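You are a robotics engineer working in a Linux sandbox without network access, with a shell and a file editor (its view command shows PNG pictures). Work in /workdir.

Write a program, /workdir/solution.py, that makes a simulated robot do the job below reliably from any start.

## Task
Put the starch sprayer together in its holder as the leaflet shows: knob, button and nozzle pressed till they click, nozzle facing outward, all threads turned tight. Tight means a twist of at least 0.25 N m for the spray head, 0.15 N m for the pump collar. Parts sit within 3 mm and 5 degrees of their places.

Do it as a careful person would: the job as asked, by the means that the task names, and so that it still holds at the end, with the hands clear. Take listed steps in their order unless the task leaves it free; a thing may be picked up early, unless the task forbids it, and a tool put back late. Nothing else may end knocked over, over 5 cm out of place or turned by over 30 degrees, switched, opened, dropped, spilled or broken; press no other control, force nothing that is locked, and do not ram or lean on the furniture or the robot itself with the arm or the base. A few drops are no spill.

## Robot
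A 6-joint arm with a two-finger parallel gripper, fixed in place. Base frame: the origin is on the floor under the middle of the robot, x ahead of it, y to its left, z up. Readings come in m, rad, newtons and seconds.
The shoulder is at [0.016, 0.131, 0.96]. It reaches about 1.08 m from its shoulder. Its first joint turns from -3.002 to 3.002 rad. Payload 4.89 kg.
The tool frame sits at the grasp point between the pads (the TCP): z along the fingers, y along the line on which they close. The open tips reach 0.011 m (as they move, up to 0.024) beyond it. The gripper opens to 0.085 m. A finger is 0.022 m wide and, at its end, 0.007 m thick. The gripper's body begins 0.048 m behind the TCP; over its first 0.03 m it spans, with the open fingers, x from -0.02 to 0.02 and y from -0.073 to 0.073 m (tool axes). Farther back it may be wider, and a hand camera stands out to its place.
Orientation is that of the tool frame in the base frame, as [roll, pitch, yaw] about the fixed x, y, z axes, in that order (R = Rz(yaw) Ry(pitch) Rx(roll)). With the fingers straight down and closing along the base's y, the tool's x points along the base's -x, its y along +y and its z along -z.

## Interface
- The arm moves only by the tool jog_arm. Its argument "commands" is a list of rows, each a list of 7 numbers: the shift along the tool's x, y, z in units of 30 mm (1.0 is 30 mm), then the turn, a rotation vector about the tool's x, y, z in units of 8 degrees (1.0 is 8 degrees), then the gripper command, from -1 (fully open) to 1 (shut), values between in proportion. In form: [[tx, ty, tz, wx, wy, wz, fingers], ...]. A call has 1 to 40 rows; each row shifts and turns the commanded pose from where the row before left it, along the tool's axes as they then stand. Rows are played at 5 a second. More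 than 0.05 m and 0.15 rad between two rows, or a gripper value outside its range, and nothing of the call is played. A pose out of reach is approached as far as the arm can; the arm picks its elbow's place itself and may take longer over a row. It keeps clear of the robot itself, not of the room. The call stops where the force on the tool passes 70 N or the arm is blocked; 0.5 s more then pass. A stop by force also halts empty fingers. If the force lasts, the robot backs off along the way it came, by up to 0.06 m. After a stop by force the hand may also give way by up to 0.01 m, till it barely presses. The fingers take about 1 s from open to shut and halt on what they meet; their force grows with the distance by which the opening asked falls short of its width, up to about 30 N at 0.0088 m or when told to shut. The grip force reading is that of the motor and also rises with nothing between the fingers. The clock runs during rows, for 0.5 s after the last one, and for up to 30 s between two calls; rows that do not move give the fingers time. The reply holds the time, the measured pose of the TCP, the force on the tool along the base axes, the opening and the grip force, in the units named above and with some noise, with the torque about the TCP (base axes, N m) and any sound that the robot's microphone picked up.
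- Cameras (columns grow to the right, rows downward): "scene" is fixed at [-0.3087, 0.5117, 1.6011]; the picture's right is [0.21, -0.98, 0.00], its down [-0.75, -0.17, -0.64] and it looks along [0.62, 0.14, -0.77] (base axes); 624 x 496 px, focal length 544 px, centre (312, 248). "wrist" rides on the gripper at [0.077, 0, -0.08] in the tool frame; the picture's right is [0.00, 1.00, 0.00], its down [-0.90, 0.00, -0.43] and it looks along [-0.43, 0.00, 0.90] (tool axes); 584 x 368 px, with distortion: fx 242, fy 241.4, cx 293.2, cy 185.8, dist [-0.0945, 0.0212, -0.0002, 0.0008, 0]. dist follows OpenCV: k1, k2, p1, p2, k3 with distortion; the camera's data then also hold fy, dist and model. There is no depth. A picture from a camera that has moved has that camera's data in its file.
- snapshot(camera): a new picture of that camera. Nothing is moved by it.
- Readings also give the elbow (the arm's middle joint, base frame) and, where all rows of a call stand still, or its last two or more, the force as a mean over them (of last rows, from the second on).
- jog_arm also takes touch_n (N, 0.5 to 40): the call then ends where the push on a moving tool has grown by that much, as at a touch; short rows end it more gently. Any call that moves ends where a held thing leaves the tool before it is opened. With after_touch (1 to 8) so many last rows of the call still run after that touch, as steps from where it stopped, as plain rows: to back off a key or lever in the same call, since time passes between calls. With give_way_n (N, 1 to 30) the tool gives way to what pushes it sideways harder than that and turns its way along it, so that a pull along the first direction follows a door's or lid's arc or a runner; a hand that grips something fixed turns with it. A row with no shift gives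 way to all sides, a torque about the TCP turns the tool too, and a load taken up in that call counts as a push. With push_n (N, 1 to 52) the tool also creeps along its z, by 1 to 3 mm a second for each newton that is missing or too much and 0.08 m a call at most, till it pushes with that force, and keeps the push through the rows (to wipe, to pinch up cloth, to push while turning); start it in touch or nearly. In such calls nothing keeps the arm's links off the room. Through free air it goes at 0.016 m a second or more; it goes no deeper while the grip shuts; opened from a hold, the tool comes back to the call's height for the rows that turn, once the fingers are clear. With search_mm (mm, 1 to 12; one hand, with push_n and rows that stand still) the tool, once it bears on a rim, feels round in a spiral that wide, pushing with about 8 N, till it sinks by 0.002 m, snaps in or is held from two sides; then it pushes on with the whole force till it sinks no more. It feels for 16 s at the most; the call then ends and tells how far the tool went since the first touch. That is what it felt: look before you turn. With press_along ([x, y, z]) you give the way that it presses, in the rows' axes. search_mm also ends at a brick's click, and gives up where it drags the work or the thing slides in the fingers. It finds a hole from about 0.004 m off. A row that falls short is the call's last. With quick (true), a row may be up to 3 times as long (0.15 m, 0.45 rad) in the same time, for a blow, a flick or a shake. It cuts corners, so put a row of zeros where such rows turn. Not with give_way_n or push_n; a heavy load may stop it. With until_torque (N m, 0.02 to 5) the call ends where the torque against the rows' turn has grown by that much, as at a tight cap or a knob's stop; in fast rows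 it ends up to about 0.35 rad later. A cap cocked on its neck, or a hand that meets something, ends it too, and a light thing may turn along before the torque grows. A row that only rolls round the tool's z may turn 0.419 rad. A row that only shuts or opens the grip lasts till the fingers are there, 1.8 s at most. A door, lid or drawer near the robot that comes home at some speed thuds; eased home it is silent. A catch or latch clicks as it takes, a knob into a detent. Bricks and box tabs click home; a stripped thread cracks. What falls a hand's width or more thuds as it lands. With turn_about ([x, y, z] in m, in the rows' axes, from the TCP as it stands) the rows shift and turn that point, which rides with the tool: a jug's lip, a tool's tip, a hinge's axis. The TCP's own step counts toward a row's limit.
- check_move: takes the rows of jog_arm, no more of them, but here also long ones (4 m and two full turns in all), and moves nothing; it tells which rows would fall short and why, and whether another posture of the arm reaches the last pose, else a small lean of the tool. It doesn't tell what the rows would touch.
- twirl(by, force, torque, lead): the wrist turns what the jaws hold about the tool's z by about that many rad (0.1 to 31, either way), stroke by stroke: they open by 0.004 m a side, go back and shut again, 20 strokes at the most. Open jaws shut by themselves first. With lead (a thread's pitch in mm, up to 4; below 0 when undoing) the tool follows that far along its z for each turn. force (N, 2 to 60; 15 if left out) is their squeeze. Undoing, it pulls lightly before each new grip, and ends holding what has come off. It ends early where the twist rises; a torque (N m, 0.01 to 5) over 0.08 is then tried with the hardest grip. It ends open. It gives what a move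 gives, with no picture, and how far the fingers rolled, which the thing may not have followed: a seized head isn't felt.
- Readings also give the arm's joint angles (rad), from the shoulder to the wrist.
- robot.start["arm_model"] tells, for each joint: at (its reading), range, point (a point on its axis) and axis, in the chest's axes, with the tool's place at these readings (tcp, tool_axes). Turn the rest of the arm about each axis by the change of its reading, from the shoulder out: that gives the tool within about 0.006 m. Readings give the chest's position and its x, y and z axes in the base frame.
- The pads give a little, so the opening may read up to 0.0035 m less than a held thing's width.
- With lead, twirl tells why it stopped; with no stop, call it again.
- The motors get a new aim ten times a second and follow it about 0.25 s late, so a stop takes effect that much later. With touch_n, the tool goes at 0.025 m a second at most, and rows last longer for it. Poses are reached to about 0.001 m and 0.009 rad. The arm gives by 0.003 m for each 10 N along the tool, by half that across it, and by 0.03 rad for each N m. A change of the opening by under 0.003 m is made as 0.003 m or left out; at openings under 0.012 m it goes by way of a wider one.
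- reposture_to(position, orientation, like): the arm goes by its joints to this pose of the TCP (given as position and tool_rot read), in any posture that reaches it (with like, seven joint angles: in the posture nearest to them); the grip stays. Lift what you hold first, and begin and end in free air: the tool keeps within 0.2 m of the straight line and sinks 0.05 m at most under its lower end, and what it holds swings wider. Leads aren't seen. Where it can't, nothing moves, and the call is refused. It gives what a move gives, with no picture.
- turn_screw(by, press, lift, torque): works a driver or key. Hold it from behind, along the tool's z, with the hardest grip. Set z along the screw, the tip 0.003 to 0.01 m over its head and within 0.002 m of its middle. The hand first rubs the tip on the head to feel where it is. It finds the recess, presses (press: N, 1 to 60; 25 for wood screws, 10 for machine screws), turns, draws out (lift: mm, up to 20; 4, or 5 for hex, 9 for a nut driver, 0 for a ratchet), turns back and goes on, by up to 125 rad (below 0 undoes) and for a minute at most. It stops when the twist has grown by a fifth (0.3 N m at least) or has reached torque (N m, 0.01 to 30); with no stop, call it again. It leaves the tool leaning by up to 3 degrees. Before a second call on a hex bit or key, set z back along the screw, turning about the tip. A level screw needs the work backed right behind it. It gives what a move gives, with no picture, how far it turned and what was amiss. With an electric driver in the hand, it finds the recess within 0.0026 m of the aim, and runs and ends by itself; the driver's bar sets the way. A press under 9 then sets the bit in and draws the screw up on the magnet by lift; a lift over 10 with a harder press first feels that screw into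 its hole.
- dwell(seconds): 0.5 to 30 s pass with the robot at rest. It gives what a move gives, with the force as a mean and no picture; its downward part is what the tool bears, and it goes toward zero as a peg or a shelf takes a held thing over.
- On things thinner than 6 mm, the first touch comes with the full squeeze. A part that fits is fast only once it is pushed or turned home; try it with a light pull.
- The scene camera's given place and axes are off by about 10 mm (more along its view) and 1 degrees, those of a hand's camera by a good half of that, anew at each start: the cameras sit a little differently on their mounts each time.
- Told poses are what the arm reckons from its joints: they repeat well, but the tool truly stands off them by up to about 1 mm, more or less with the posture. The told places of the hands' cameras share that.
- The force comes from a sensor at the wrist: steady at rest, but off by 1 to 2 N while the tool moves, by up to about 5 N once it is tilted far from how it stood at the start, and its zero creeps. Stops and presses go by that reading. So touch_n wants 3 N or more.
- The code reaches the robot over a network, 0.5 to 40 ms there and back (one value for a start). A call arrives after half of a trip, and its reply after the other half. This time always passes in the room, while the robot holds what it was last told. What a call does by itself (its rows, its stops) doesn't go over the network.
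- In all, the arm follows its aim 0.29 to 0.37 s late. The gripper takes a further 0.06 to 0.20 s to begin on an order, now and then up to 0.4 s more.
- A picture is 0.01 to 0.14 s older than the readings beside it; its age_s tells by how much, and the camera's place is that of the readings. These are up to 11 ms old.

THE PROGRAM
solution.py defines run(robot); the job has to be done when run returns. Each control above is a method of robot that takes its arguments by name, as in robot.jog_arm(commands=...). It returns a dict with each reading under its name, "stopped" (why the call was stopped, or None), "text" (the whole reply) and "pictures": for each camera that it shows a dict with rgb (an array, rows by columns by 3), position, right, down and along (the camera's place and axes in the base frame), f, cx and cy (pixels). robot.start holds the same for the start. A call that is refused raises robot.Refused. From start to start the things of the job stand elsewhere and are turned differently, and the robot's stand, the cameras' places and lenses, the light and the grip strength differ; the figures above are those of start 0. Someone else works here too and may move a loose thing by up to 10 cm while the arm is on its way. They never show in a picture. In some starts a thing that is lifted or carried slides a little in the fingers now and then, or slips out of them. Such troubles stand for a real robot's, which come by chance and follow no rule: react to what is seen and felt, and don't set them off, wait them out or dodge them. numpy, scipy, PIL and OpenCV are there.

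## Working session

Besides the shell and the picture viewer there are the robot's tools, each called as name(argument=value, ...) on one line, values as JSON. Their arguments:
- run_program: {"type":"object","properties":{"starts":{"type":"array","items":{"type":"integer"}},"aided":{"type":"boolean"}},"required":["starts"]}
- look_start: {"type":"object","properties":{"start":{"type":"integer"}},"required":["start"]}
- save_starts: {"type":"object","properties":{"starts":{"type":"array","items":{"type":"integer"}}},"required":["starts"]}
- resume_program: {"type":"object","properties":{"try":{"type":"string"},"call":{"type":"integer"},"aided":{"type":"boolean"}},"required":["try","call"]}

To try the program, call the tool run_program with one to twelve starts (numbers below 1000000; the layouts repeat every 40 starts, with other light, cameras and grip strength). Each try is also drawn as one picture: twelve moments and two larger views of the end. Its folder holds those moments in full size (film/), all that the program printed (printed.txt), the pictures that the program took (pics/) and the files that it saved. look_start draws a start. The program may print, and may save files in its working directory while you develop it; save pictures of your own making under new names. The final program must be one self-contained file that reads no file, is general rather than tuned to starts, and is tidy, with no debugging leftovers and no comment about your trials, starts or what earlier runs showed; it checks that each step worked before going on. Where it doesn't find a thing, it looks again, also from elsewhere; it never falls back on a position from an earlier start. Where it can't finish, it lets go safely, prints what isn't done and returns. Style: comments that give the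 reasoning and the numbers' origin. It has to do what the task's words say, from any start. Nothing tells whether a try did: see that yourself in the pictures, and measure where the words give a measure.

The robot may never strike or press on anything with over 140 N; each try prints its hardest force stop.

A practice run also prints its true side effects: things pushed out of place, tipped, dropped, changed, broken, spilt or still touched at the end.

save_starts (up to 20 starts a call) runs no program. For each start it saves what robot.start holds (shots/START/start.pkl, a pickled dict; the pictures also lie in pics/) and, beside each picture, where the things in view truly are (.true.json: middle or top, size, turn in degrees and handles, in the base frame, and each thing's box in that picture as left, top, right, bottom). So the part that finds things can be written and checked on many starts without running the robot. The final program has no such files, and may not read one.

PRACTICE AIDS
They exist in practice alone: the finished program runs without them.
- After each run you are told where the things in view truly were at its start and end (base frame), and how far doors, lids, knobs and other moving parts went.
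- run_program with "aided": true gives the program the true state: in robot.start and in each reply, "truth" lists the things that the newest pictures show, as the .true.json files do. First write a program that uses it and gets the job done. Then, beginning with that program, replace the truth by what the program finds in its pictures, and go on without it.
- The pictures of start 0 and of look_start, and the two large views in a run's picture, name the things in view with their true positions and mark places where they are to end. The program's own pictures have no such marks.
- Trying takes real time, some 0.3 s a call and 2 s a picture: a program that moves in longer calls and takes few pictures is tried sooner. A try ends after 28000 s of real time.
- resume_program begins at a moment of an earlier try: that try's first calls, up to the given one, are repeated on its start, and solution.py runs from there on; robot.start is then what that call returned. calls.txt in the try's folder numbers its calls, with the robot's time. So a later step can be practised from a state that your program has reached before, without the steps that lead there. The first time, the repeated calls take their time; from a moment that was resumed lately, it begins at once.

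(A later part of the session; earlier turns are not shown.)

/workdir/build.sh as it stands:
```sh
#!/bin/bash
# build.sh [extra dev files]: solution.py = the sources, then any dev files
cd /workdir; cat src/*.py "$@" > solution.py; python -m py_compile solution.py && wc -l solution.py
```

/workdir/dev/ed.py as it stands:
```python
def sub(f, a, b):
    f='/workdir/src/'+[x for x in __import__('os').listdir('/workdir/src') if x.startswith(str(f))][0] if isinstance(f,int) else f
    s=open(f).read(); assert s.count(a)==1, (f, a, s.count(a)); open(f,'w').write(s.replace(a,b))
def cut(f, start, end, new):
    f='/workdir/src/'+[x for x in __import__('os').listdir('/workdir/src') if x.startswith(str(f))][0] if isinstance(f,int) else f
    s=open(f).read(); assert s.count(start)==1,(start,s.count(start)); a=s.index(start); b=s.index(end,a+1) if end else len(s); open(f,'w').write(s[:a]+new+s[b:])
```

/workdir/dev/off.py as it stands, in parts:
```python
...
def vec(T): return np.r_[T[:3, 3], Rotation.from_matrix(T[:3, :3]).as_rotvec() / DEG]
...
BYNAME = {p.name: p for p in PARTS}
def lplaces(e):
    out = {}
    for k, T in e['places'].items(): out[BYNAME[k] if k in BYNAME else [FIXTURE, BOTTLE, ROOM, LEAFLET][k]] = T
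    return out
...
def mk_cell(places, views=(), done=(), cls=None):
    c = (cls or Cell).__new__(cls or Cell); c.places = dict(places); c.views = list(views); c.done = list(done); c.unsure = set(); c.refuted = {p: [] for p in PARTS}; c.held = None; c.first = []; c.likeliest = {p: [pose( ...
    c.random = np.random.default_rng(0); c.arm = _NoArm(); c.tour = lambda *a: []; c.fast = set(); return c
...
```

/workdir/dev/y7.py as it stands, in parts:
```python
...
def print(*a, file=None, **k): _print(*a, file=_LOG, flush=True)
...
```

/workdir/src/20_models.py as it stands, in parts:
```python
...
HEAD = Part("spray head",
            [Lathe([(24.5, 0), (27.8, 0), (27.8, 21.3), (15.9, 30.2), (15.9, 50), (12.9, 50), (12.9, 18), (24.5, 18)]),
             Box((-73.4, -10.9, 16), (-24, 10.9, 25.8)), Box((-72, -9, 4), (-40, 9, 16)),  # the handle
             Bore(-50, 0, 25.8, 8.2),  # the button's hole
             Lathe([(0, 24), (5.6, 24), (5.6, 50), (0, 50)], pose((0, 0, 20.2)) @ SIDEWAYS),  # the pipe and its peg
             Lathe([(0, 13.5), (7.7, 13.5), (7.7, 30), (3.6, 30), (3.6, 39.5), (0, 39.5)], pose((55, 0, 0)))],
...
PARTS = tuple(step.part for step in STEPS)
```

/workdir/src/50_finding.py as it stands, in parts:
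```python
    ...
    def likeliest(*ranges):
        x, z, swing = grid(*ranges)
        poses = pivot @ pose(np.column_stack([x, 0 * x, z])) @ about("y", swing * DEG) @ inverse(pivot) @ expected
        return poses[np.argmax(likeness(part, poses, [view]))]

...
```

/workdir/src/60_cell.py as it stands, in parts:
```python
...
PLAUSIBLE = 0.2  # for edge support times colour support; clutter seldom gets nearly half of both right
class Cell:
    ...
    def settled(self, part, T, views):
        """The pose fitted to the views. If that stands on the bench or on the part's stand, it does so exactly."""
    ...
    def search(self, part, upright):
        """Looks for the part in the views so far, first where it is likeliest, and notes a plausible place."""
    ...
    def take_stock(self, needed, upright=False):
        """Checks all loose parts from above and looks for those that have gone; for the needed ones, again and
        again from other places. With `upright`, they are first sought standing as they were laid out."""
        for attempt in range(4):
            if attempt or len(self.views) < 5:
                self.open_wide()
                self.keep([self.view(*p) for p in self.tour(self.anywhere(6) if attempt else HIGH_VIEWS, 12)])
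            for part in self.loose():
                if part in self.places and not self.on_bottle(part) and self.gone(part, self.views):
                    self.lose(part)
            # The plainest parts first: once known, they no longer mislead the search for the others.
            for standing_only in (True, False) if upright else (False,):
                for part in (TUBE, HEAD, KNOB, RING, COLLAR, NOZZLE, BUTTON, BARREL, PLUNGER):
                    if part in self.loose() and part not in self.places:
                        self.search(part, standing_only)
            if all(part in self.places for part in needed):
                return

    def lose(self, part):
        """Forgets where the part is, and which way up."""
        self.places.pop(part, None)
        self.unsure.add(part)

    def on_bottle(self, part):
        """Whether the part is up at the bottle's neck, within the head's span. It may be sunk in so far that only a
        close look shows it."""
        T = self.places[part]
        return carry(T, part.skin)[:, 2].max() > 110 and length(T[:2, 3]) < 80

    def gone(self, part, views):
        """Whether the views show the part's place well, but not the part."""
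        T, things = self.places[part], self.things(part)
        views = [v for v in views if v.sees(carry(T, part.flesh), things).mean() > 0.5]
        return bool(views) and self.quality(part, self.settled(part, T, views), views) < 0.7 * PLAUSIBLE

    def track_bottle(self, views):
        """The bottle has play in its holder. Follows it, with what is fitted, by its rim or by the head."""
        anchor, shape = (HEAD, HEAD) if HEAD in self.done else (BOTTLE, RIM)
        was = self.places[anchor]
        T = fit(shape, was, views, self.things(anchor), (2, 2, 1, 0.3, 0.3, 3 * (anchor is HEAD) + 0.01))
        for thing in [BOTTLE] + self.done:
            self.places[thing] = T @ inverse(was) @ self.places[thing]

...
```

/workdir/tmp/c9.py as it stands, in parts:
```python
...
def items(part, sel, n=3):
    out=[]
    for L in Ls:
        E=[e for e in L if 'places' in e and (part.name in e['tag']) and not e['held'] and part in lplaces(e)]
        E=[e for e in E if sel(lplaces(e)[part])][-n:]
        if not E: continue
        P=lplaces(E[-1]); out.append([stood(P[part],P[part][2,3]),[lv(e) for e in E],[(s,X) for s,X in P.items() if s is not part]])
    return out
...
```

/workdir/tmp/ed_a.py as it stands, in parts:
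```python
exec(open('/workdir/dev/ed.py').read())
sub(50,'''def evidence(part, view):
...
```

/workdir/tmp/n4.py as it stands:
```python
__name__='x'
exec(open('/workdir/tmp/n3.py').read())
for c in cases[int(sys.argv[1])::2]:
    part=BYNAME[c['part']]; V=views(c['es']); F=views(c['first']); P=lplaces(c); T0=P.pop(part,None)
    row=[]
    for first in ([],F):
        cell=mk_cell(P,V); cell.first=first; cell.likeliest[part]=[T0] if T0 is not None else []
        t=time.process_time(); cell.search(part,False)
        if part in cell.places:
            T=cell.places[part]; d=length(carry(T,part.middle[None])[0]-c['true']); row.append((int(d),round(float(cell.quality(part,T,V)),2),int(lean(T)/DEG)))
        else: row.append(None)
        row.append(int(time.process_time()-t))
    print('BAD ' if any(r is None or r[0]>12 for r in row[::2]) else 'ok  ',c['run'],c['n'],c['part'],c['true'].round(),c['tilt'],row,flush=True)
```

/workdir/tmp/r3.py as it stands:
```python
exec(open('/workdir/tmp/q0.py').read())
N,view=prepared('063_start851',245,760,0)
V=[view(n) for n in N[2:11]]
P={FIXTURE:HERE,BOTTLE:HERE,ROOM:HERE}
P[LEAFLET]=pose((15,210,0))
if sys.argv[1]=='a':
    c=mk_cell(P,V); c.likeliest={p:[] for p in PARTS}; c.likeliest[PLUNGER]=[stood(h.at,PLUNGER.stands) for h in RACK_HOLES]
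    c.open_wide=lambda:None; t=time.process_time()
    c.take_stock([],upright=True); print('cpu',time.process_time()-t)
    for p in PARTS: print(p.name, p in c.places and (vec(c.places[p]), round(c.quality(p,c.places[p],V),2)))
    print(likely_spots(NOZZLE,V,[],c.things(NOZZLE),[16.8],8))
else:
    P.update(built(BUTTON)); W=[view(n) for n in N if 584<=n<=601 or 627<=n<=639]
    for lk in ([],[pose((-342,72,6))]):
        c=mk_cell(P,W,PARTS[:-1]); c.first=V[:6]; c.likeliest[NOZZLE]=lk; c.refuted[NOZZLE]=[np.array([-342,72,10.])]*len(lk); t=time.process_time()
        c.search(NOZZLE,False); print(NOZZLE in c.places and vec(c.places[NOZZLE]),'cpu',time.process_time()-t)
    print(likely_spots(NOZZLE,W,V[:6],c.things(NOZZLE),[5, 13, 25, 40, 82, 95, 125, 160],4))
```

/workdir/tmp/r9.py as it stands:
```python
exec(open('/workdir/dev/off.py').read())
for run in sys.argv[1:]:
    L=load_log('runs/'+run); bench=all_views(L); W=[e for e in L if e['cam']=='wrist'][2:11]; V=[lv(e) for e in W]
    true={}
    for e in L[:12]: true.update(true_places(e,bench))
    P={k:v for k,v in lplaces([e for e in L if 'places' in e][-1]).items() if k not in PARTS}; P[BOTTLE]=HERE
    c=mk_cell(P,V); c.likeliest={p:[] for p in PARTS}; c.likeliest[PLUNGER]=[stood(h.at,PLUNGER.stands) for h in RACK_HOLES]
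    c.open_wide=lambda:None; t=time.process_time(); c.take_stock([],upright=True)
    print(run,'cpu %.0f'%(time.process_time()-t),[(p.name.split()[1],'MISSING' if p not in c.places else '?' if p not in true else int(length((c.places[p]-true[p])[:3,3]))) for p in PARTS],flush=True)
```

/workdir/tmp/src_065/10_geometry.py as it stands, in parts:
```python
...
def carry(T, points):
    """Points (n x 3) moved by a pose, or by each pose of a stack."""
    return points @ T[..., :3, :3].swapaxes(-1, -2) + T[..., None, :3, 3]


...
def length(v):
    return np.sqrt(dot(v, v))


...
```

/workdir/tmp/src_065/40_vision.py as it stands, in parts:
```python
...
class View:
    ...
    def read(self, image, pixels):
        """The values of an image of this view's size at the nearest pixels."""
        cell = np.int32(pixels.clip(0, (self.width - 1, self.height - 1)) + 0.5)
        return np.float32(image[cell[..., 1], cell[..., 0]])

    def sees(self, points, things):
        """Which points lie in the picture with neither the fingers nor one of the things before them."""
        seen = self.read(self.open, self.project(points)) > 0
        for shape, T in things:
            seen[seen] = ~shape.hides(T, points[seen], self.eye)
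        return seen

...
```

```bash
cd /workdir && grep -n "gone(" src/*.py dev/y*.py dev/spy.py; python - <<'EOF'
exec(open('/workdir/dev/ed.py').read())
sub(60,'''                if part in self.places and not self.on_bottle(part) and self.gone(part, self.views):
                    self.lose(part)
''','''                if part in self.places and not self.on_bottle(part):
                    self.follow(part)
''')
cut(60,'    def gone(self','    def track_bottle','''    def follow(self, part):
        """Checks a part's place in the views that show it well. The part may have gone, or a falling one may have
        nudged it; left at its old place, it would then seem to leave no room for that one."""
        T, things = self.places[part], self.things(part)
        views = [v for v in self.views if v.sees(carry(T, part.flesh), things).mean() > 0.5]
        if views:
            seen = self.settled(part, T, views)
            quality = self.quality(part, seen, views)
            if quality < 0.7 * PLAUSIBLE:
                self.lose(part)
            elif quality > 1.5 * PLAUSIBLE and length((seen - T)[:3, 3]) > 2.5:  # more than such views are out by
                self.places[part] = seen

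''')
EOF
(python tmp/r12.py a > tmp/a.txt 2>&1 & python tmp/r12.py b > tmp/b.txt 2>&1; wait); cat tmp/a.txt; echo; cat tmp/b.txt; (python tmp/n4.py 1 > tmp/b.txt 2>&1 & python tmp/r9.py 056_start780 040_start544 059_start931 056_start782 041_start611 058_start900 > tmp/a.txt 2>&1; python tmp/r3.py a >> tmp/a.txt; wait); cat tmp/a.txt | head -16; grep -c ^ok tmp/b.txt; grep -v ^ok tmp/b.txt; grep -E "barrel|plunger" tmp/b.txt
```

```text
src/60_cell.py:352:                if part in self.places and not self.on_bottle(part) and self.gone(part, self.views):
src/60_cell.py:373:    def gone(self, part, views):
pump barrel (array([ 82., 123.,  11.,  -3., -88., -21.]), array([-0.96,  0.26,  0.05]))
pump plunger (array([-150.,  120.,    6.,    0.,    0.,    0.]), array([0., 0., 1.]))
pump collar (array([129., 157.,   0.,   0.,   0.,   0.]), array([0., 0., 1.]))
pump knob (array([-26., 139.,   0.,   0.,  -0.,  -0.]), array([-0., -0.,  1.]))
thumb button (array([135., -12.,   0.,   0.,   0.,   0.]), array([0., 0., 1.]))
spray nozzle (array([21., 69.,  0.,  0., -0., 71.]), array([-0., -0.,  1.]))
[ 82. 123.  12.  -3. -88. -22.] [-0.96  0.27  0.04] (np.float64(0.7066994591785359), 337) 0.4994241256032352 [('', np.float64(0.5)), ('pump knob', np.float64(-0.2)), ('pump collar', np.float64(30.0))]
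[ -6. 147.  15. 124. -30. 123.] [ 0.96 -0.27 -0.04] (np.float64(0.5122939863917917), 334) 0.26244512849319324 [('', np.float64(-3.2)), ('pump knob', np.float64(0.4)), ('pump collar', np.float64(27.8))]
[ 82. 123.  12.  74. -71. -95.] [-0.96  0.27  0.04]
[-28.   137.76   0.    -0.    -0.     0.  ]

pump barrel (array([ 79., 114.,  10.,   8., -88., -31.]), array([-0.97,  0.24,  0.05]))
pump plunger (array([-150.,  120.,    6.,    0.,    0.,    0.]), array([0., 0., 1.]))
pump collar (array([129., 157.,   0.,   0.,   0.,   0.]), array([0., 0., 1.]))
pump knob (array([-27., 138.,   0.,   0.,  -0.,   0.]), array([-0., -0.,  1.]))
thumb button (array([135., -12.,   0.,   0.,   0.,   0.]), array([0., 0., 1.]))
spray nozzle (array([21., 69.,  0.,  0., -0., 71.]), array([-0., -0.,  1.]))
056_start780 cpu 15 [('tube', 1), ('ring', 1), ('head', 0), ('barrel', 0), ('plunger', 0), ('collar', 2), ('knob', 1), ('button', 1), ('nozzle', 0)]
040_start544 cpu 8 [('tube', 0), ('ring', 2), ('head', 0), ('barrel', 0), ('plunger', 0), ('collar', 2), ('knob', 0), ('button', 0), ('nozzle', 0)]
059_start931 cpu 11 [('tube', 0), ('ring', 0), ('head', 0), ('barrel', 0), ('plunger', 0), ('collar', 0), ('knob', 0), ('button', 0), ('nozzle', 0)]
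056_start782 cpu 20 [('tube', 0), ('ring', 1), ('head', 1), ('barrel', 1), ('plunger', 1), ('collar', 0), ('knob', 1), ('button', 1), ('nozzle', 2)]
041_start611 cpu 12 [('tube', 0), ('ring', 0), ('head', 0), ('barrel', 0), ('plunger', 0), ('collar', 0), ('knob', 0), ('button', 0), ('nozzle', 0)]
058_start900 cpu 14 [('tube', 1), ('ring', 1), ('head', 1), ('barrel', 1), ('plunger', 0), ('collar', 2), ('knob', 1), ('button', 0), ('nozzle', 1)]
cpu 44.137372622
dip tube (array([ -91.14, -221.57,   -0.  ,   -0.  ,    0.  ,  134.38]), np.float64(0.27))
sealing ring (array([109.67, -85.17,  13.  ,  -0.  ,  -0.  ,  80.91]), np.float64(0.52))
spray head (array([ 193.76,   14.15,   -0.  ,   -0.  ,   -0.  , -149.57]), np.float64(0.49))
pump barrel (array([-221.44,  144.01,   -0.  ,    0.  ,   -0.  ,  169.  ]), np.float64(0.13))
pump plunger (array([-150.4 ,  119.35,    6.  ,    0.  ,   -0.  ,   -0.01]), np.float64(0.16))
pump collar (array([  30.58, -139.55,   -0.  ,    0.  ,   -0.  ,  175.67]), np.float64(0.39))
pump knob (array([ 131.95, -231.99,   -0.  ,    0.  ,    0.  ,   99.83]), np.float64(0.45))
thumb button (array([-109.05, -100.67,   -0.  ,   -0.  ,    0.  , -122.39]), np.float64(0.61))
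spray nozzle (array([ -86.24, -148.93,   -0.  ,   -0.  ,   -0.  , -139.39]), np.float64(0.33))
56
BAD  047_start641 460 pump knob [-84.   7.  18.] 90 [(375, 0.26, 36), 2, (375, 0.26, 36), 2]
BAD  048_start738 399 pump knob [-175.   53.   30.] 0 [(280, 0.34, 37), 1, (280, 0.34, 37), 2]
BAD  058_start903 697 pump knob [-143. -183.   18.] 90 [(394, 0.32, 144), 1, (0, 0.7, 90), 1]
BAD  058_start912 1384 spray nozzle [-142.   20.   28.] 90 [(71, 0.22, 90), 3, (71, 0.22, 90), 5]
ok   058_start912 328 pump barrel [ 73. 205.  13.] 88 [(1, 0.34, 89), 5, (1, 0.34, 89), 7]
ok   059_start933 368 pump plunger [-27. 108.   8.] 90 [(2, 0.44, 89), 3, (2, 0.47, 89), 4]
ok   059_start934 434 pump plunger [-153.  117.   71.] 3 [(0, 0.45, 3), 2, (0, 0.45, 3), 2]
```

```bash
cd /workdir && cat > tmp/r14.py <<'EOF'
__name__='x'
exec(open('/workdir/tmp/n3.py').read())
if sys.argv[1]=='old':
    for f in sorted(glob.glob('tmp/src_061/[56]0*.py')): exec(open(f).read())
for c in cases:
    if (c['run'],c['n']) not in (('047_start641',460),('048_start738',399)): continue
    part=BYNAME[c['part']]; V=views(c['es']); F=views(c['first']); P=lplaces(c); T0=P.pop(part,None)
    cell=mk_cell({k:v for k,v in P.items() if k not in PARTS or k is HEAD and 0},F); cell.likeliest[part]=[]; cell.search(part,True); start=cell.places[part]
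    cell=mk_cell(P,V); cell.first=F; cell.likeliest[part]=[start]; cell.search(part,False)
    print(sys.argv[1],c['run'],c['true'].round(),vec(start)[:3].round(),part in cell.places and (carry(cell.places[part],part.middle[None])[0].round(),round(float(cell.quality(part,cell.places[part],V)),2)))
EOF
(python tmp/r14.py old > tmp/a.txt 2>&1 & python tmp/r14.py new > tmp/b.txt 2>&1; wait); cat tmp/a.txt tmp/b.txt; ./build.sh && awk 'length>120' src/*.py
```

```text
old 047_start641 [-84.   7.  18.] [  41. -114.   -0.] False
old 048_start738 [-175.   53.   30.] [ -30. -134.    0.] False
new 047_start641 [-84.   7.  18.] [  41. -114.   -0.] False
new 048_start738 [-175.   53.   30.] [ -30. -134.    0.] False
2206 solution.py
```

```bash
cd /workdir && cp solution.py tmp/solution_066.py; rm -rf tmp/src_066; cp -r src tmp/src_066; tail -12 solution.py
```

```text
        self.visit(HOME)


def run(robot):
    job = Job(robot)
    for stage in (job.assemble, job.finish):
        try:
            stage()
        except Exception as trouble:  # whatever went wrong, the hand is still to be cleared and the state told
            print(trouble)
    missing = [part.name for part in PARTS if part not in job.done]
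    print("not done: " + ", ".join(missing) if missing else "the sprayer is put together")
```

run_program(starts=[864,873,874,875,876,877,878,879,880,881,882,883])

```text
start 864: the program ran to its end; ended at 1206 s after 635 calls; force stops 0; side effects: none; picture: runs/066_start864/film.png
truly, at the start (base frame, m): dip tube middle [0.062, 0.493, 0.791], turned -153.0 degrees; sealing ring middle [0.305, 0.575, 0.756], turned 0.0 degrees; pump barrel middle [0.388, 0.751, 0.785], turned -111.0 degrees; pump plunger middle [0.045, 0.78, 0.8], turned 0.0 degrees; spray head middle [0.422, 0.53, 0.765], turned 95.0 degrees; pump collar middle [0.324, 0.817, 0.749], turned 162.0 degrees; pump knob middle [0.176, 0.796, 0.75], turned -142.0 degrees; thumb button middle [0.33, 0.648, 0.749], turned -155.0 degrees; spray nozzle middle [0.248, 0.752, 0.75], turned -66.0 degrees; starch bottle middle [0.195, 0.66, 0.803], turned 0.0 degrees
truly, at the end (base frame, m): spray head middle [0.189, 0.66, 0.867], turned 0.0 degrees; pump collar middle [0.194, 0.66, 0.889], turned 148.0 degrees; pump knob middle [0.194, 0.659, 0.919], turned -142.0 degrees; thumb button middle [0.144, 0.659, 0.87], turned -76.0 degrees; spray nozzle middle [0.254, 0.66, 0.883], turned 1.0 degrees; starch bottle middle [0.194, 0.66, 0.803], turned 0.0 degrees; blue plug middle [-0.08, 0.726, 0.746], turned 0.0 degrees; leaflet middle [0.215, 0.979, 0.873], turned 0.0 degrees; brown plug middle [-0.146, 0.726, 0.746], turned 0.0 degrees; brown lead middle [-0.18, 0.653, 0.743]
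the dip tube is fitted
the sealing ring is fitted
the spray head is fitted
the pump barrel is fitted
the pump plunger is fitted
the pump collar is fitted
the pump knob is fitted
the thumb button left the fingers
moving the thumb button to a free spot
the jaws shut to 0 mm on the thumb button, not to 7 mm
moving the thumb button to a free spot
the thumb button is fitted
the spray nozzle is fitted
the sprayer is put together

start 873: the program ran to its end; ended at 951 s after 486 calls; force stops 0; side effects: none; picture: runs/066_start873/film.png
truly, at the start (base frame, m): dip tube middle [0.804, 0.53, 0.791], turned -162.0 degrees; sealing ring middle [0.799, 0.156, 0.756], turned -45.0 degrees; pump barrel middle [0.683, 0.16, 0.785], turned -139.0 degrees; pump plunger middle [0.76, 0.484, 0.8], turned -45.0 degrees; spray head middle [0.91, 0.136, 0.765], turned -129.0 degrees; pump collar middle [0.986, 0.269, 0.749], turned -176.0 degrees; pump knob middle [0.875, 0.355, 0.75], turned -97.0 degrees; thumb button middle [0.716, 0.196, 0.749], turned -34.0 degrees; spray nozzle middle [0.885, 0.227, 0.75], turned 49.0 degrees; starch bottle middle [0.781, 0.293, 0.803], turned -45.0 degrees
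truly, at the end (base frame, m): spray head middle [0.777, 0.298, 0.867], turned -44.0 degrees; pump collar middle [0.781, 0.294, 0.889], turned 167.0 degrees; pump knob middle [0.782, 0.294, 0.919], turned -99.0 degrees; thumb button middle [0.746, 0.329, 0.87], turned 26.0 degrees; spray nozzle middle [0.824, 0.253, 0.883], turned -43.0 degrees; starch bottle middle [0.781, 0.294, 0.803], turned -44.0 degrees; blue plug middle [0.633, 0.534, 0.746], turned -45.0 degrees; leaflet middle [1.021, 0.505, 0.873], turned -45.0 degrees; brown plug middle [0.587, 0.581, 0.746], turned -45.0 degrees; brown lead middle [0.511, 0.554, 0.743]
the dip tube is fitted
the sealing ring is fitted
the spray head is fitted
the pump barrel is fitted
the pump plunger is fitted
the pump collar is fitted
the pump knob is fitted
the thumb button is fitted
the spray nozzle is fitted
the sprayer is put together

start 874: the program ran to its end; ended at 992 s after 554 calls; force stops 0; side effects: none; picture: runs/066_start874/film.png
truly, at the start (base frame, m): dip tube middle [0.223, 0.506, 0.791], turned -137.0 degrees; sealing ring middle [0.355, 0.625, 0.756], turned 0.0 degrees; pump barrel middle [0.269, 0.613, 0.785], turned -78.0 degrees; pump plunger middle [0.095, 0.83, 0.8], turned 0.0 degrees; spray head middle [0.221, 0.848, 0.765], turned -3.0 degrees; pump collar middle [0.34, 0.779, 0.749], turned 51.0 degrees; pump knob middle [0.454, 0.8, 0.75], turned -165.0 degrees; thumb button middle [0.167, 0.548, 0.749], turned -86.0 degrees; spray nozzle middle [0.493, 0.594, 0.75], turned 98.0 degrees; starch bottle middle [0.245, 0.71, 0.803], turned 0.0 degrees
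truly, at the end (base frame, m): spray head middle [0.239, 0.71, 0.867], turned 1.0 degrees; pump collar middle [0.245, 0.71, 0.889], turned 36.0 degrees; pump knob middle [0.245, 0.711, 0.919], turned -164.0 degrees; thumb button middle [0.195, 0.709, 0.87], turned -145.0 degrees; spray nozzle middle [0.305, 0.711, 0.883], turned 1.0 degrees; starch bottle middle [0.245, 0.71, 0.803], turned 1.0 degrees; blue plug middle [-0.03, 0.776, 0.746], turned 0.0 degrees; leaflet middle [0.254, 1.021, 0.873], turned 1.0 degrees; brown plug middle [-0.096, 0.776, 0.746], turned 0.0 degrees; brown lead middle [-0.13, 0.703, 0.743]
the dip tube is fitted
the sealing ring lies on the rim
the sealing ring is fitted
the spray head is fitted
the pump barrel is fitted
the pump plunger is fitted
the pump collar is fitted
the pump knob is fitted
the thumb button is fitted
moving the spray nozzle to a free spot
the spray nozzle is fitted
the sprayer is put together

start 875: the program ran to its end; ended at 1010 s after 508 calls; force stops 0; side effects: none; picture: runs/066_start875/film.png
truly, at the start (base frame, m): dip tube middle [0.485, 0.338, 0.791], turned 84.0 degrees; sealing ring middle [0.658, 0.156, 0.756], turned -45.0 degrees; pump barrel middle [0.593, 0.232, 0.785], turned -12.0 degrees; pump plunger middle [0.619, 0.484, 0.8], turned -45.0 degrees; spray head middle [0.781, 0.267, 0.765], turned -160.0 degrees; pump collar middle [0.895, 0.211, 0.749], turned 0.0 degrees; pump knob middle [0.576, 0.061, 0.75], turned -142.0 degrees; thumb button middle [0.747, 0.105, 0.749], turned -43.0 degrees; spray nozzle middle [0.695, 0.448, 0.75], turned 48.0 degrees; starch bottle middle [0.64, 0.293, 0.803], turned -45.0 degrees
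truly, at the end (base frame, m): spray head middle [0.636, 0.298, 0.867], turned -47.0 degrees; pump collar middle [0.64, 0.294, 0.889], turned -17.0 degrees; pump knob middle [0.639, 0.294, 0.919], turned -113.0 degrees; thumb button middle [0.606, 0.331, 0.87], turned 17.0 degrees; spray nozzle middle [0.681, 0.251, 0.883], turned -45.0 degrees; starch bottle middle [0.64, 0.294, 0.803], turned -46.0 degrees; leaflet middle [0.866, 0.463, 0.873], turned -45.0 degrees; blue plug middle [0.492, 0.534, 0.746], turned -45.0 degrees; brown plug middle [0.445, 0.581, 0.746], turned -45.0 degrees; brown lead middle [0.37, 0.554, 0.743]
the dip tube is fitted
the sealing ring is fitted
the spray head is fitted
the pump barrel is fitted
the pump plunger is fitted
the pump collar is fitted
the pump knob is fitted
the thumb button is fitted
the spray nozzle is fitted
the sprayer is put together

start 876: the program ran to its end; ended at 1016 s after 549 calls; force stops 0; side effects: none; picture: runs/066_start876/film.png
truly, at the start (base frame, m): dip tube middle [0.316, 0.652, 0.791], turned -95.0 degrees; sealing ring middle [0.355, 0.525, 0.756], turned 0.0 degrees; pump barrel middle [0.29, 0.439, 0.785], turned 26.0 degrees; pump plunger middle [0.095, 0.73, 0.8], turned 0.0 degrees; spray head middle [0.275, 0.743, 0.765], turned 168.0 degrees; pump collar middle [0.381, 0.64, 0.749], turned 179.0 degrees; pump knob middle [0.447, 0.601, 0.75], turned -133.0 degrees; thumb button middle [0.352, 0.58, 0.749], turned -27.0 degrees; spray nozzle middle [0.247, 0.49, 0.75], turned 37.0 degrees; starch bottle middle [0.245, 0.61, 0.803], turned 0.0 degrees; blue plug middle [-0.03, 0.676, 0.746], turned 0.0 degrees; leaflet middle [0.261, 0.909, 0.873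], turned -1.0 degrees
truly, at the end (base frame, m): spray head middle [0.239, 0.61, 0.867], turned -2.0 degrees; pump collar middle [0.245, 0.61, 0.889], turned 177.0 degrees; pump knob middle [0.245, 0.61, 0.919], turned -118.0 degrees; thumb button middle [0.195, 0.612, 0.87], turned 33.0 degrees; spray nozzle middle [0.304, 0.608, 0.883], turned -2.0 degrees; starch bottle middle [0.245, 0.61, 0.803], turned 0.0 degrees; blue plug middle [-0.03, 0.676, 0.746], turned 0.0 degrees; leaflet middle [0.261, 0.909, 0.873], turned -1.0 degrees; brown plug middle [-0.096, 0.676, 0.746], turned 0.0 degrees; brown lead middle [-0.13, 0.603, 0.743]
the dip tube is fitted
the sealing ring lies on the rim
the sealing ring is fitted
the spray head is fitted
the pump barrel is fitted
the pump plunger is fitted
the pump collar is fitted
the pump knob is fitted
the thumb button is fitted
the spray nozzle is fitted
the sprayer is put together

start 877: the program ran to its end; ended at 935 s after 509 calls; force stops 0; side effects: none; picture: runs/066_start877/film.png
truly, at the start (base frame, m): dip tube middle [0.223, 0.529, 0.791], turned -17.0 degrees; sealing ring middle [0.355, 0.525, 0.756], turned 0.0 degrees; pump barrel middle [0.318, 0.593, 0.785], turned -10.0 degrees; pump plunger middle [0.095, 0.73, 0.8], turned 0.0 degrees; spray head middle [0.468, 0.639, 0.765], turned 74.0 degrees; pump collar middle [0.303, 0.362, 0.749], turned 60.0 degrees; pump knob middle [0.327, 0.755, 0.75], turned -136.0 degrees; thumb button middle [0.373, 0.441, 0.749], turned 32.0 degrees; spray nozzle middle [0.211, 0.444, 0.75], turned 167.0 degrees; brown lead middle [-0.13, 0.603, 0.743]; blue plug middle [-0.03, 0.676, 0.746], turned 0.0 degrees; brown plug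 middle [-0.096, 0.676, 0.746], turned 0.0 degrees; brown plug middle [-0.164, 0.676, 0.746], turned 0.0 degrees; yellow plug middle [-0.221, 0.676, 0.746], turned 0.0 degrees; yellow lead middle [-0.255, 0.604, 0.743]
truly, at the end (base frame, m): spray head middle [0.239, 0.61, 0.867], turned 1.0 degrees; pump collar middle [0.245, 0.61, 0.889], turned 54.0 degrees; pump knob middle [0.244, 0.61, 0.919], turned -136.0 degrees; thumb button middle [0.195, 0.609, 0.87], turned 108.0 degrees; spray nozzle middle [0.305, 0.611, 0.883], turned 1.0 degrees; starch bottle middle [0.245, 0.61, 0.803], turned 1.0 degrees; blue plug middle [-0.03, 0.676, 0.746], turned 0.0 degrees; leaflet middle [0.265, 0.929, 0.873], turned 0.0 degrees; brown plug middle [-0.096, 0.676, 0.746], turned 0.0 degrees; brown lead middle [-0.13, 0.603, 0.743]
the dip tube is fitted
the sealing ring is fitted
the spray head is fitted
the pump barrel is fitted
the pump plunger is fitted
the pump collar is fitted
the pump knob is fitted
the thumb button is fitted
the spray nozzle is fitted
the sprayer is put together

start 878: the program ran to its end; ended at 1016 s after 533 calls; force stops 0; side effects: none; picture: runs/066_start878/film.png
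truly, at the start (base frame, m): dip tube middle [0.108, 0.66, 0.791], turned -111.0 degrees; sealing ring middle [0.457, 0.621, 0.756], turned -1.0 degrees; pump barrel middle [0.268, 0.665, 0.785], turned 120.0 degrees; pump plunger middle [0.195, 0.83, 0.8], turned 0.0 degrees; spray head middle [0.455, 0.841, 0.765], turned 17.0 degrees; pump collar middle [0.337, 0.567, 0.749], turned -16.0 degrees; pump knob middle [0.583, 0.757, 0.75], turned 31.0 degrees; thumb button middle [0.336, 0.778, 0.749], turned -6.0 degrees; spray nozzle middle [0.539, 0.473, 0.75], turned 162.0 degrees
truly, at the end (base frame, m): spray head middle [0.339, 0.71, 0.867], turned 1.0 degrees; pump collar middle [0.344, 0.71, 0.889], turned -31.0 degrees; pump knob middle [0.344, 0.71, 0.919], turned 46.0 degrees; thumb button middle [0.294, 0.709, 0.87], turned 80.0 degrees; spray nozzle middle [0.404, 0.71, 0.883], turned 1.0 degrees; starch bottle middle [0.344, 0.71, 0.803], turned 1.0 degrees; blue plug middle [0.07, 0.776, 0.746], turned 0.0 degrees; leaflet middle [0.365, 1.029, 0.873], turned 0.0 degrees; brown plug middle [0.004, 0.776, 0.746], turned 0.0 degrees; brown lead middle [-0.03, 0.703, 0.743]
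the dip tube is fitted
the sealing ring is fitted
the spray head is fitted
the pump barrel is fitted
the pump plunger left the fingers
the pump plunger is fitted
the pump collar is fitted
the pump knob is fitted
the thumb button is fitted
the spray nozzle is fitted
the sprayer is put together

start 879: the program ran to its end; ended at 1113 s after 599 calls; force stops 0; side effects: none; picture: runs/066_start879/film.png
truly, at the start (base frame, m): dip tube middle [0.308, 0.514, 0.791], turned 94.0 degrees; sealing ring middle [0.404, 0.624, 0.756], turned -1.0 degrees; pump barrel middle [0.103, 0.784, 0.785], turned -86.0 degrees; pump plunger middle [0.145, 0.83, 0.8], turned 0.0 degrees; spray head middle [0.481, 0.743, 0.765], turned 54.0 degrees; pump collar middle [0.307, 0.822, 0.749], turned -98.0 degrees; pump knob middle [0.318, 0.596, 0.75], turned -29.0 degrees; thumb button middle [0.141, 0.6, 0.749], turned -160.0 degrees; spray nozzle middle [0.477, 0.859, 0.75], turned -152.0 degrees; starch bottle middle [0.295, 0.71, 0.803], turned 0.0 degrees; blue plug middle [0.02, 0.776, 0.746], turned 0.0 degrees; brown lead middle [-0.08, 0.703, 0.743]
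truly, at the end (base frame, m): spray head middle [0.289, 0.71, 0.867], turned 1.0 degrees; pump collar middle [0.295, 0.71, 0.889], turned -105.0 degrees; pump knob middle [0.295, 0.711, 0.919], turned -31.0 degrees; thumb button middle [0.245, 0.709, 0.87], turned 99.0 degrees; spray nozzle middle [0.355, 0.712, 0.883], turned 0.0 degrees; starch bottle middle [0.295, 0.71, 0.803], turned 1.0 degrees; blue plug middle [0.02, 0.776, 0.746], turned 0.0 degrees; leaflet middle [0.351, 1.016, 0.873], turned 0.0 degrees; brown plug middle [-0.046, 0.776, 0.746], turned 0.0 degrees; brown lead middle [-0.08, 0.703, 0.743]
the dip tube is fitted
the sealing ring lies on the rim
the sealing ring is fitted
the spray head is fitted
the pump barrel is fitted
the pump plunger is fitted
the pump collar is fitted
the pump knob is fitted
the thumb button left the fingers
the thumb button is fitted
the spray nozzle is fitted
the sprayer is put together

start 880: the program ran to its end; ended at 925 s after 503 calls; force stops 0; side effects: none; picture: runs/066_start880/film.png
truly, at the start (base frame, m): dip tube middle [0.217, 0.594, 0.791], turned -116.0 degrees; sealing ring middle [0.305, 0.675, 0.756], turned 0.0 degrees; pump barrel middle [0.14, 0.903, 0.785], turned 106.0 degrees; pump plunger middle [0.045, 0.88, 0.8], turned 0.0 degrees; spray head middle [0.256, 0.886, 0.765], turned -10.0 degrees; pump collar middle [0.39, 0.767, 0.749], turned 13.0 degrees; pump knob middle [0.41, 0.641, 0.75], turned -19.0 degrees; thumb button middle [0.112, 0.564, 0.749], turned -69.0 degrees; spray nozzle middle [0.325, 0.787, 0.75], turned 32.0 degrees; starch bottle middle [0.195, 0.76, 0.803], turned 0.0 degrees
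truly, at the end (base frame, m): spray head middle [0.19, 0.76, 0.867], turned -1.0 degrees; pump collar middle [0.195, 0.76, 0.889], turned 9.0 degrees; pump knob middle [0.194, 0.76, 0.919], turned -6.0 degrees; thumb button middle [0.145, 0.761, 0.87], turned -10.0 degrees; spray nozzle middle [0.255, 0.759, 0.883], turned -1.0 degrees; starch bottle middle [0.195, 0.76, 0.803], turned 0.0 degrees; blue plug middle [-0.08, 0.826, 0.746], turned 0.0 degrees; leaflet middle [0.188, 1.061, 0.873], turned 2.0 degrees; brown plug middle [-0.146, 0.826, 0.746], turned 0.0 degrees; brown lead middle [-0.18, 0.753, 0.743]
the dip tube is fitted
the sealing ring is fitted
the spray head is fitted
the pump barrel is fitted
the pump plunger is fitted
the pump collar is fitted
the pump knob is fitted
the thumb button is fitted
the spray nozzle is fitted
the sprayer is put together

start 881: the program ran to its end; ended at 956 s after 506 calls; force stops 0; side effects: none; picture: runs/066_start881/film.png
truly, at the start (base frame, m): dip tube middle [0.22, 0.853, 0.791], turned 45.0 degrees; sealing ring middle [0.405, 0.625, 0.756], turned 0.0 degrees; pump barrel middle [0.257, 0.583, 0.785], turned -96.0 degrees; pump plunger middle [0.145, 0.83, 0.8], turned 0.0 degrees; spray head middle [0.42, 0.835, 0.765], turned 171.0 degrees; pump collar middle [0.308, 0.852, 0.749], turned 180.0 degrees; pump knob middle [0.335, 0.596, 0.75], turned -44.0 degrees; thumb button middle [0.44, 0.54, 0.749], turned -156.0 degrees; spray nozzle middle [0.182, 0.564, 0.75], turned -82.0 degrees
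truly, at the end (base frame, m): spray head middle [0.289, 0.711, 0.867], turned 1.0 degrees; pump collar middle [0.294, 0.711, 0.889], turned 170.0 degrees; pump knob middle [0.294, 0.71, 0.919], turned -29.0 degrees; thumb button middle [0.244, 0.71, 0.87], turned -95.0 degrees; spray nozzle middle [0.354, 0.711, 0.883], turned 1.0 degrees; starch bottle middle [0.294, 0.711, 0.803], turned 0.0 degrees; blue plug middle [0.02, 0.776, 0.746], turned 0.0 degrees; leaflet middle [0.315, 1.029, 0.873], turned 0.0 degrees; brown plug middle [-0.046, 0.776, 0.746], turned 0.0 degrees; brown lead middle [-0.08, 0.703, 0.743]
the dip tube is fitted
the sealing ring is fitted
the spray head is fitted
the pump barrel is fitted
the pump plunger is fitted
the pump collar is fitted
the pump knob is fitted
the thumb button is fitted
the spray nozzle is fitted
the sprayer is put together

start 882: the program ran to its end; ended at 946 s after 505 calls; force stops 0; side effects: none; picture: runs/066_start882/film.png
truly, at the start (base frame, m): dip tube middle [0.327, 0.737, 0.791], turned 86.0 degrees; sealing ring middle [0.355, 0.629, 0.756], turned 2.0 degrees; pump barrel middle [0.251, 0.604, 0.785], turned -55.0 degrees; pump plunger middle [0.095, 0.83, 0.8], turned 0.0 degrees; spray head middle [0.263, 0.843, 0.765], turned 18.0 degrees; pump collar middle [0.456, 0.704, 0.749], turned -3.0 degrees; pump knob middle [0.38, 0.547, 0.75], turned -62.0 degrees; thumb button middle [0.084, 0.635, 0.749], turned -50.0 degrees; spray nozzle middle [0.182, 0.579, 0.75], turned 3.0 degrees; brown lead middle [-0.13, 0.703, 0.743]; yellow lead middle [-0.255, 0.704, 0.743]; brown plug middle [-0.164, 0.776, 0.746], turned 0.0 degrees; yellow plug middle [-0.221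, 0.776, 0.746], turned 0.0 degrees; brown plug middle [-0.096, 0.776, 0.746], turned 0.0 degrees
truly, at the end (base frame, m): spray head middle [0.239, 0.71, 0.867], turned -1.0 degrees; pump collar middle [0.245, 0.71, 0.889], turned -5.0 degrees; pump knob middle [0.246, 0.71, 0.919], turned -48.0 degrees; thumb button middle [0.195, 0.711, 0.87], turned -125.0 degrees; spray nozzle middle [0.304, 0.709, 0.883], turned -1.0 degrees; starch bottle middle [0.245, 0.71, 0.803], turned 1.0 degrees; blue plug middle [-0.03, 0.776, 0.746], turned 0.0 degrees; leaflet middle [0.265, 1.029, 0.873], turned 0.0 degrees; brown plug middle [-0.096, 0.776, 0.746], turned 0.0 degrees; brown lead middle [-0.13, 0.703, 0.743]
the dip tube is fitted
the sealing ring is fitted
the spray head is fitted
the pump barrel is fitted
the pump plunger is fitted
the pump collar is fitted
the pump knob is fitted
the thumb button is fitted
the spray nozzle is fitted
the sprayer is put together

start 883: the program ran to its end; ended at 1027 s after 560 calls; force stops 0; side effects: none; picture: runs/066_start883/film.png
truly, at the start (base frame, m): dip tube middle [0.378, 0.426, 0.791], turned -111.0 degrees; sealing ring middle [0.587, 0.226, 0.756], turned -45.0 degrees; pump barrel middle [0.648, 0.282, 0.785], turned 56.0 degrees; pump plunger middle [0.548, 0.555, 0.8], turned -45.0 degrees; spray head middle [0.667, 0.452, 0.765], turned -150.0 degrees; pump collar middle [0.464, 0.151, 0.749], turned -66.0 degrees; pump knob middle [0.719, 0.294, 0.75], turned -162.0 degrees; thumb button middle [0.697, 0.126, 0.749], turned 96.0 degrees; spray nozzle middle [0.837, 0.293, 0.75], turned 40.0 degrees; starch bottle middle [0.569, 0.364, 0.803], turned -45.0 degrees
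truly, at the end (base frame, m): spray head middle [0.565, 0.369, 0.867], turned -46.0 degrees; pump collar middle [0.569, 0.365, 0.889], turned -69.0 degrees; pump knob middle [0.569, 0.365, 0.919], turned -147.0 degrees; thumb button middle [0.534, 0.401, 0.87], turned 126.0 degrees; spray nozzle middle [0.611, 0.322, 0.883], turned -46.0 degrees; starch bottle middle [0.569, 0.365, 0.803], turned -44.0 degrees; blue plug middle [0.421, 0.605, 0.746], turned -45.0 degrees; leaflet middle [0.809, 0.575, 0.873], turned -45.0 degrees; brown plug middle [0.375, 0.652, 0.746], turned -45.0 degrees; brown lead middle [0.299, 0.625, 0.743]
the dip tube is fitted
the sealing ring is fitted
the spray head is not where it was thought to be
the spray head is fitted
the pump barrel is fitted
the pump plunger is fitted
the pump collar is fitted
the pump knob is fitted
the thumb button is fitted
moving the spray nozzle to a free spot
the spray nozzle is fitted
the sprayer is put together
```

```bash
cd /workdir && cmp solution.py tmp/solution_066.py && cmp solution.py runs/066_start883/solution.py && echo "solution.py is the file tried in run 066"; grep -n "^import\|^from" solution.py; grep -n -E "open\(|pickle|json|truth|time\.sleep" solution.py; awk 'length>120' solution.py | wc -l
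```

```text
solution.py is the file tried in run 066
12:from dataclasses import dataclass
13:from functools import partial
14:from itertools import product
16:import cv2
17:import numpy as np
18:from scipy.optimize import least_squares
19:from scipy.spatial.transform import Rotation
0
```

View /workdir/runs/066_start878/film.png

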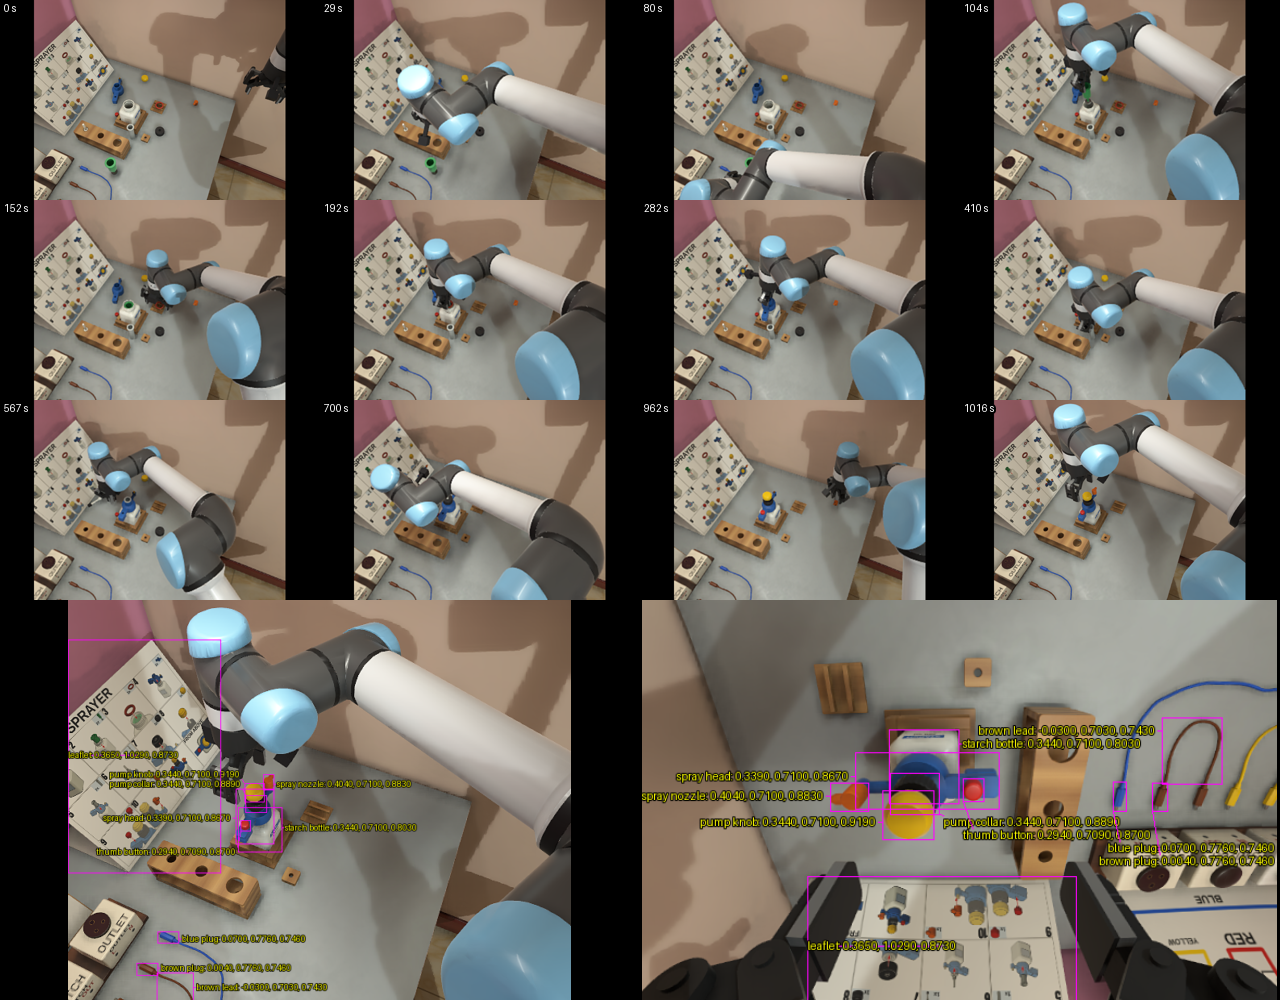

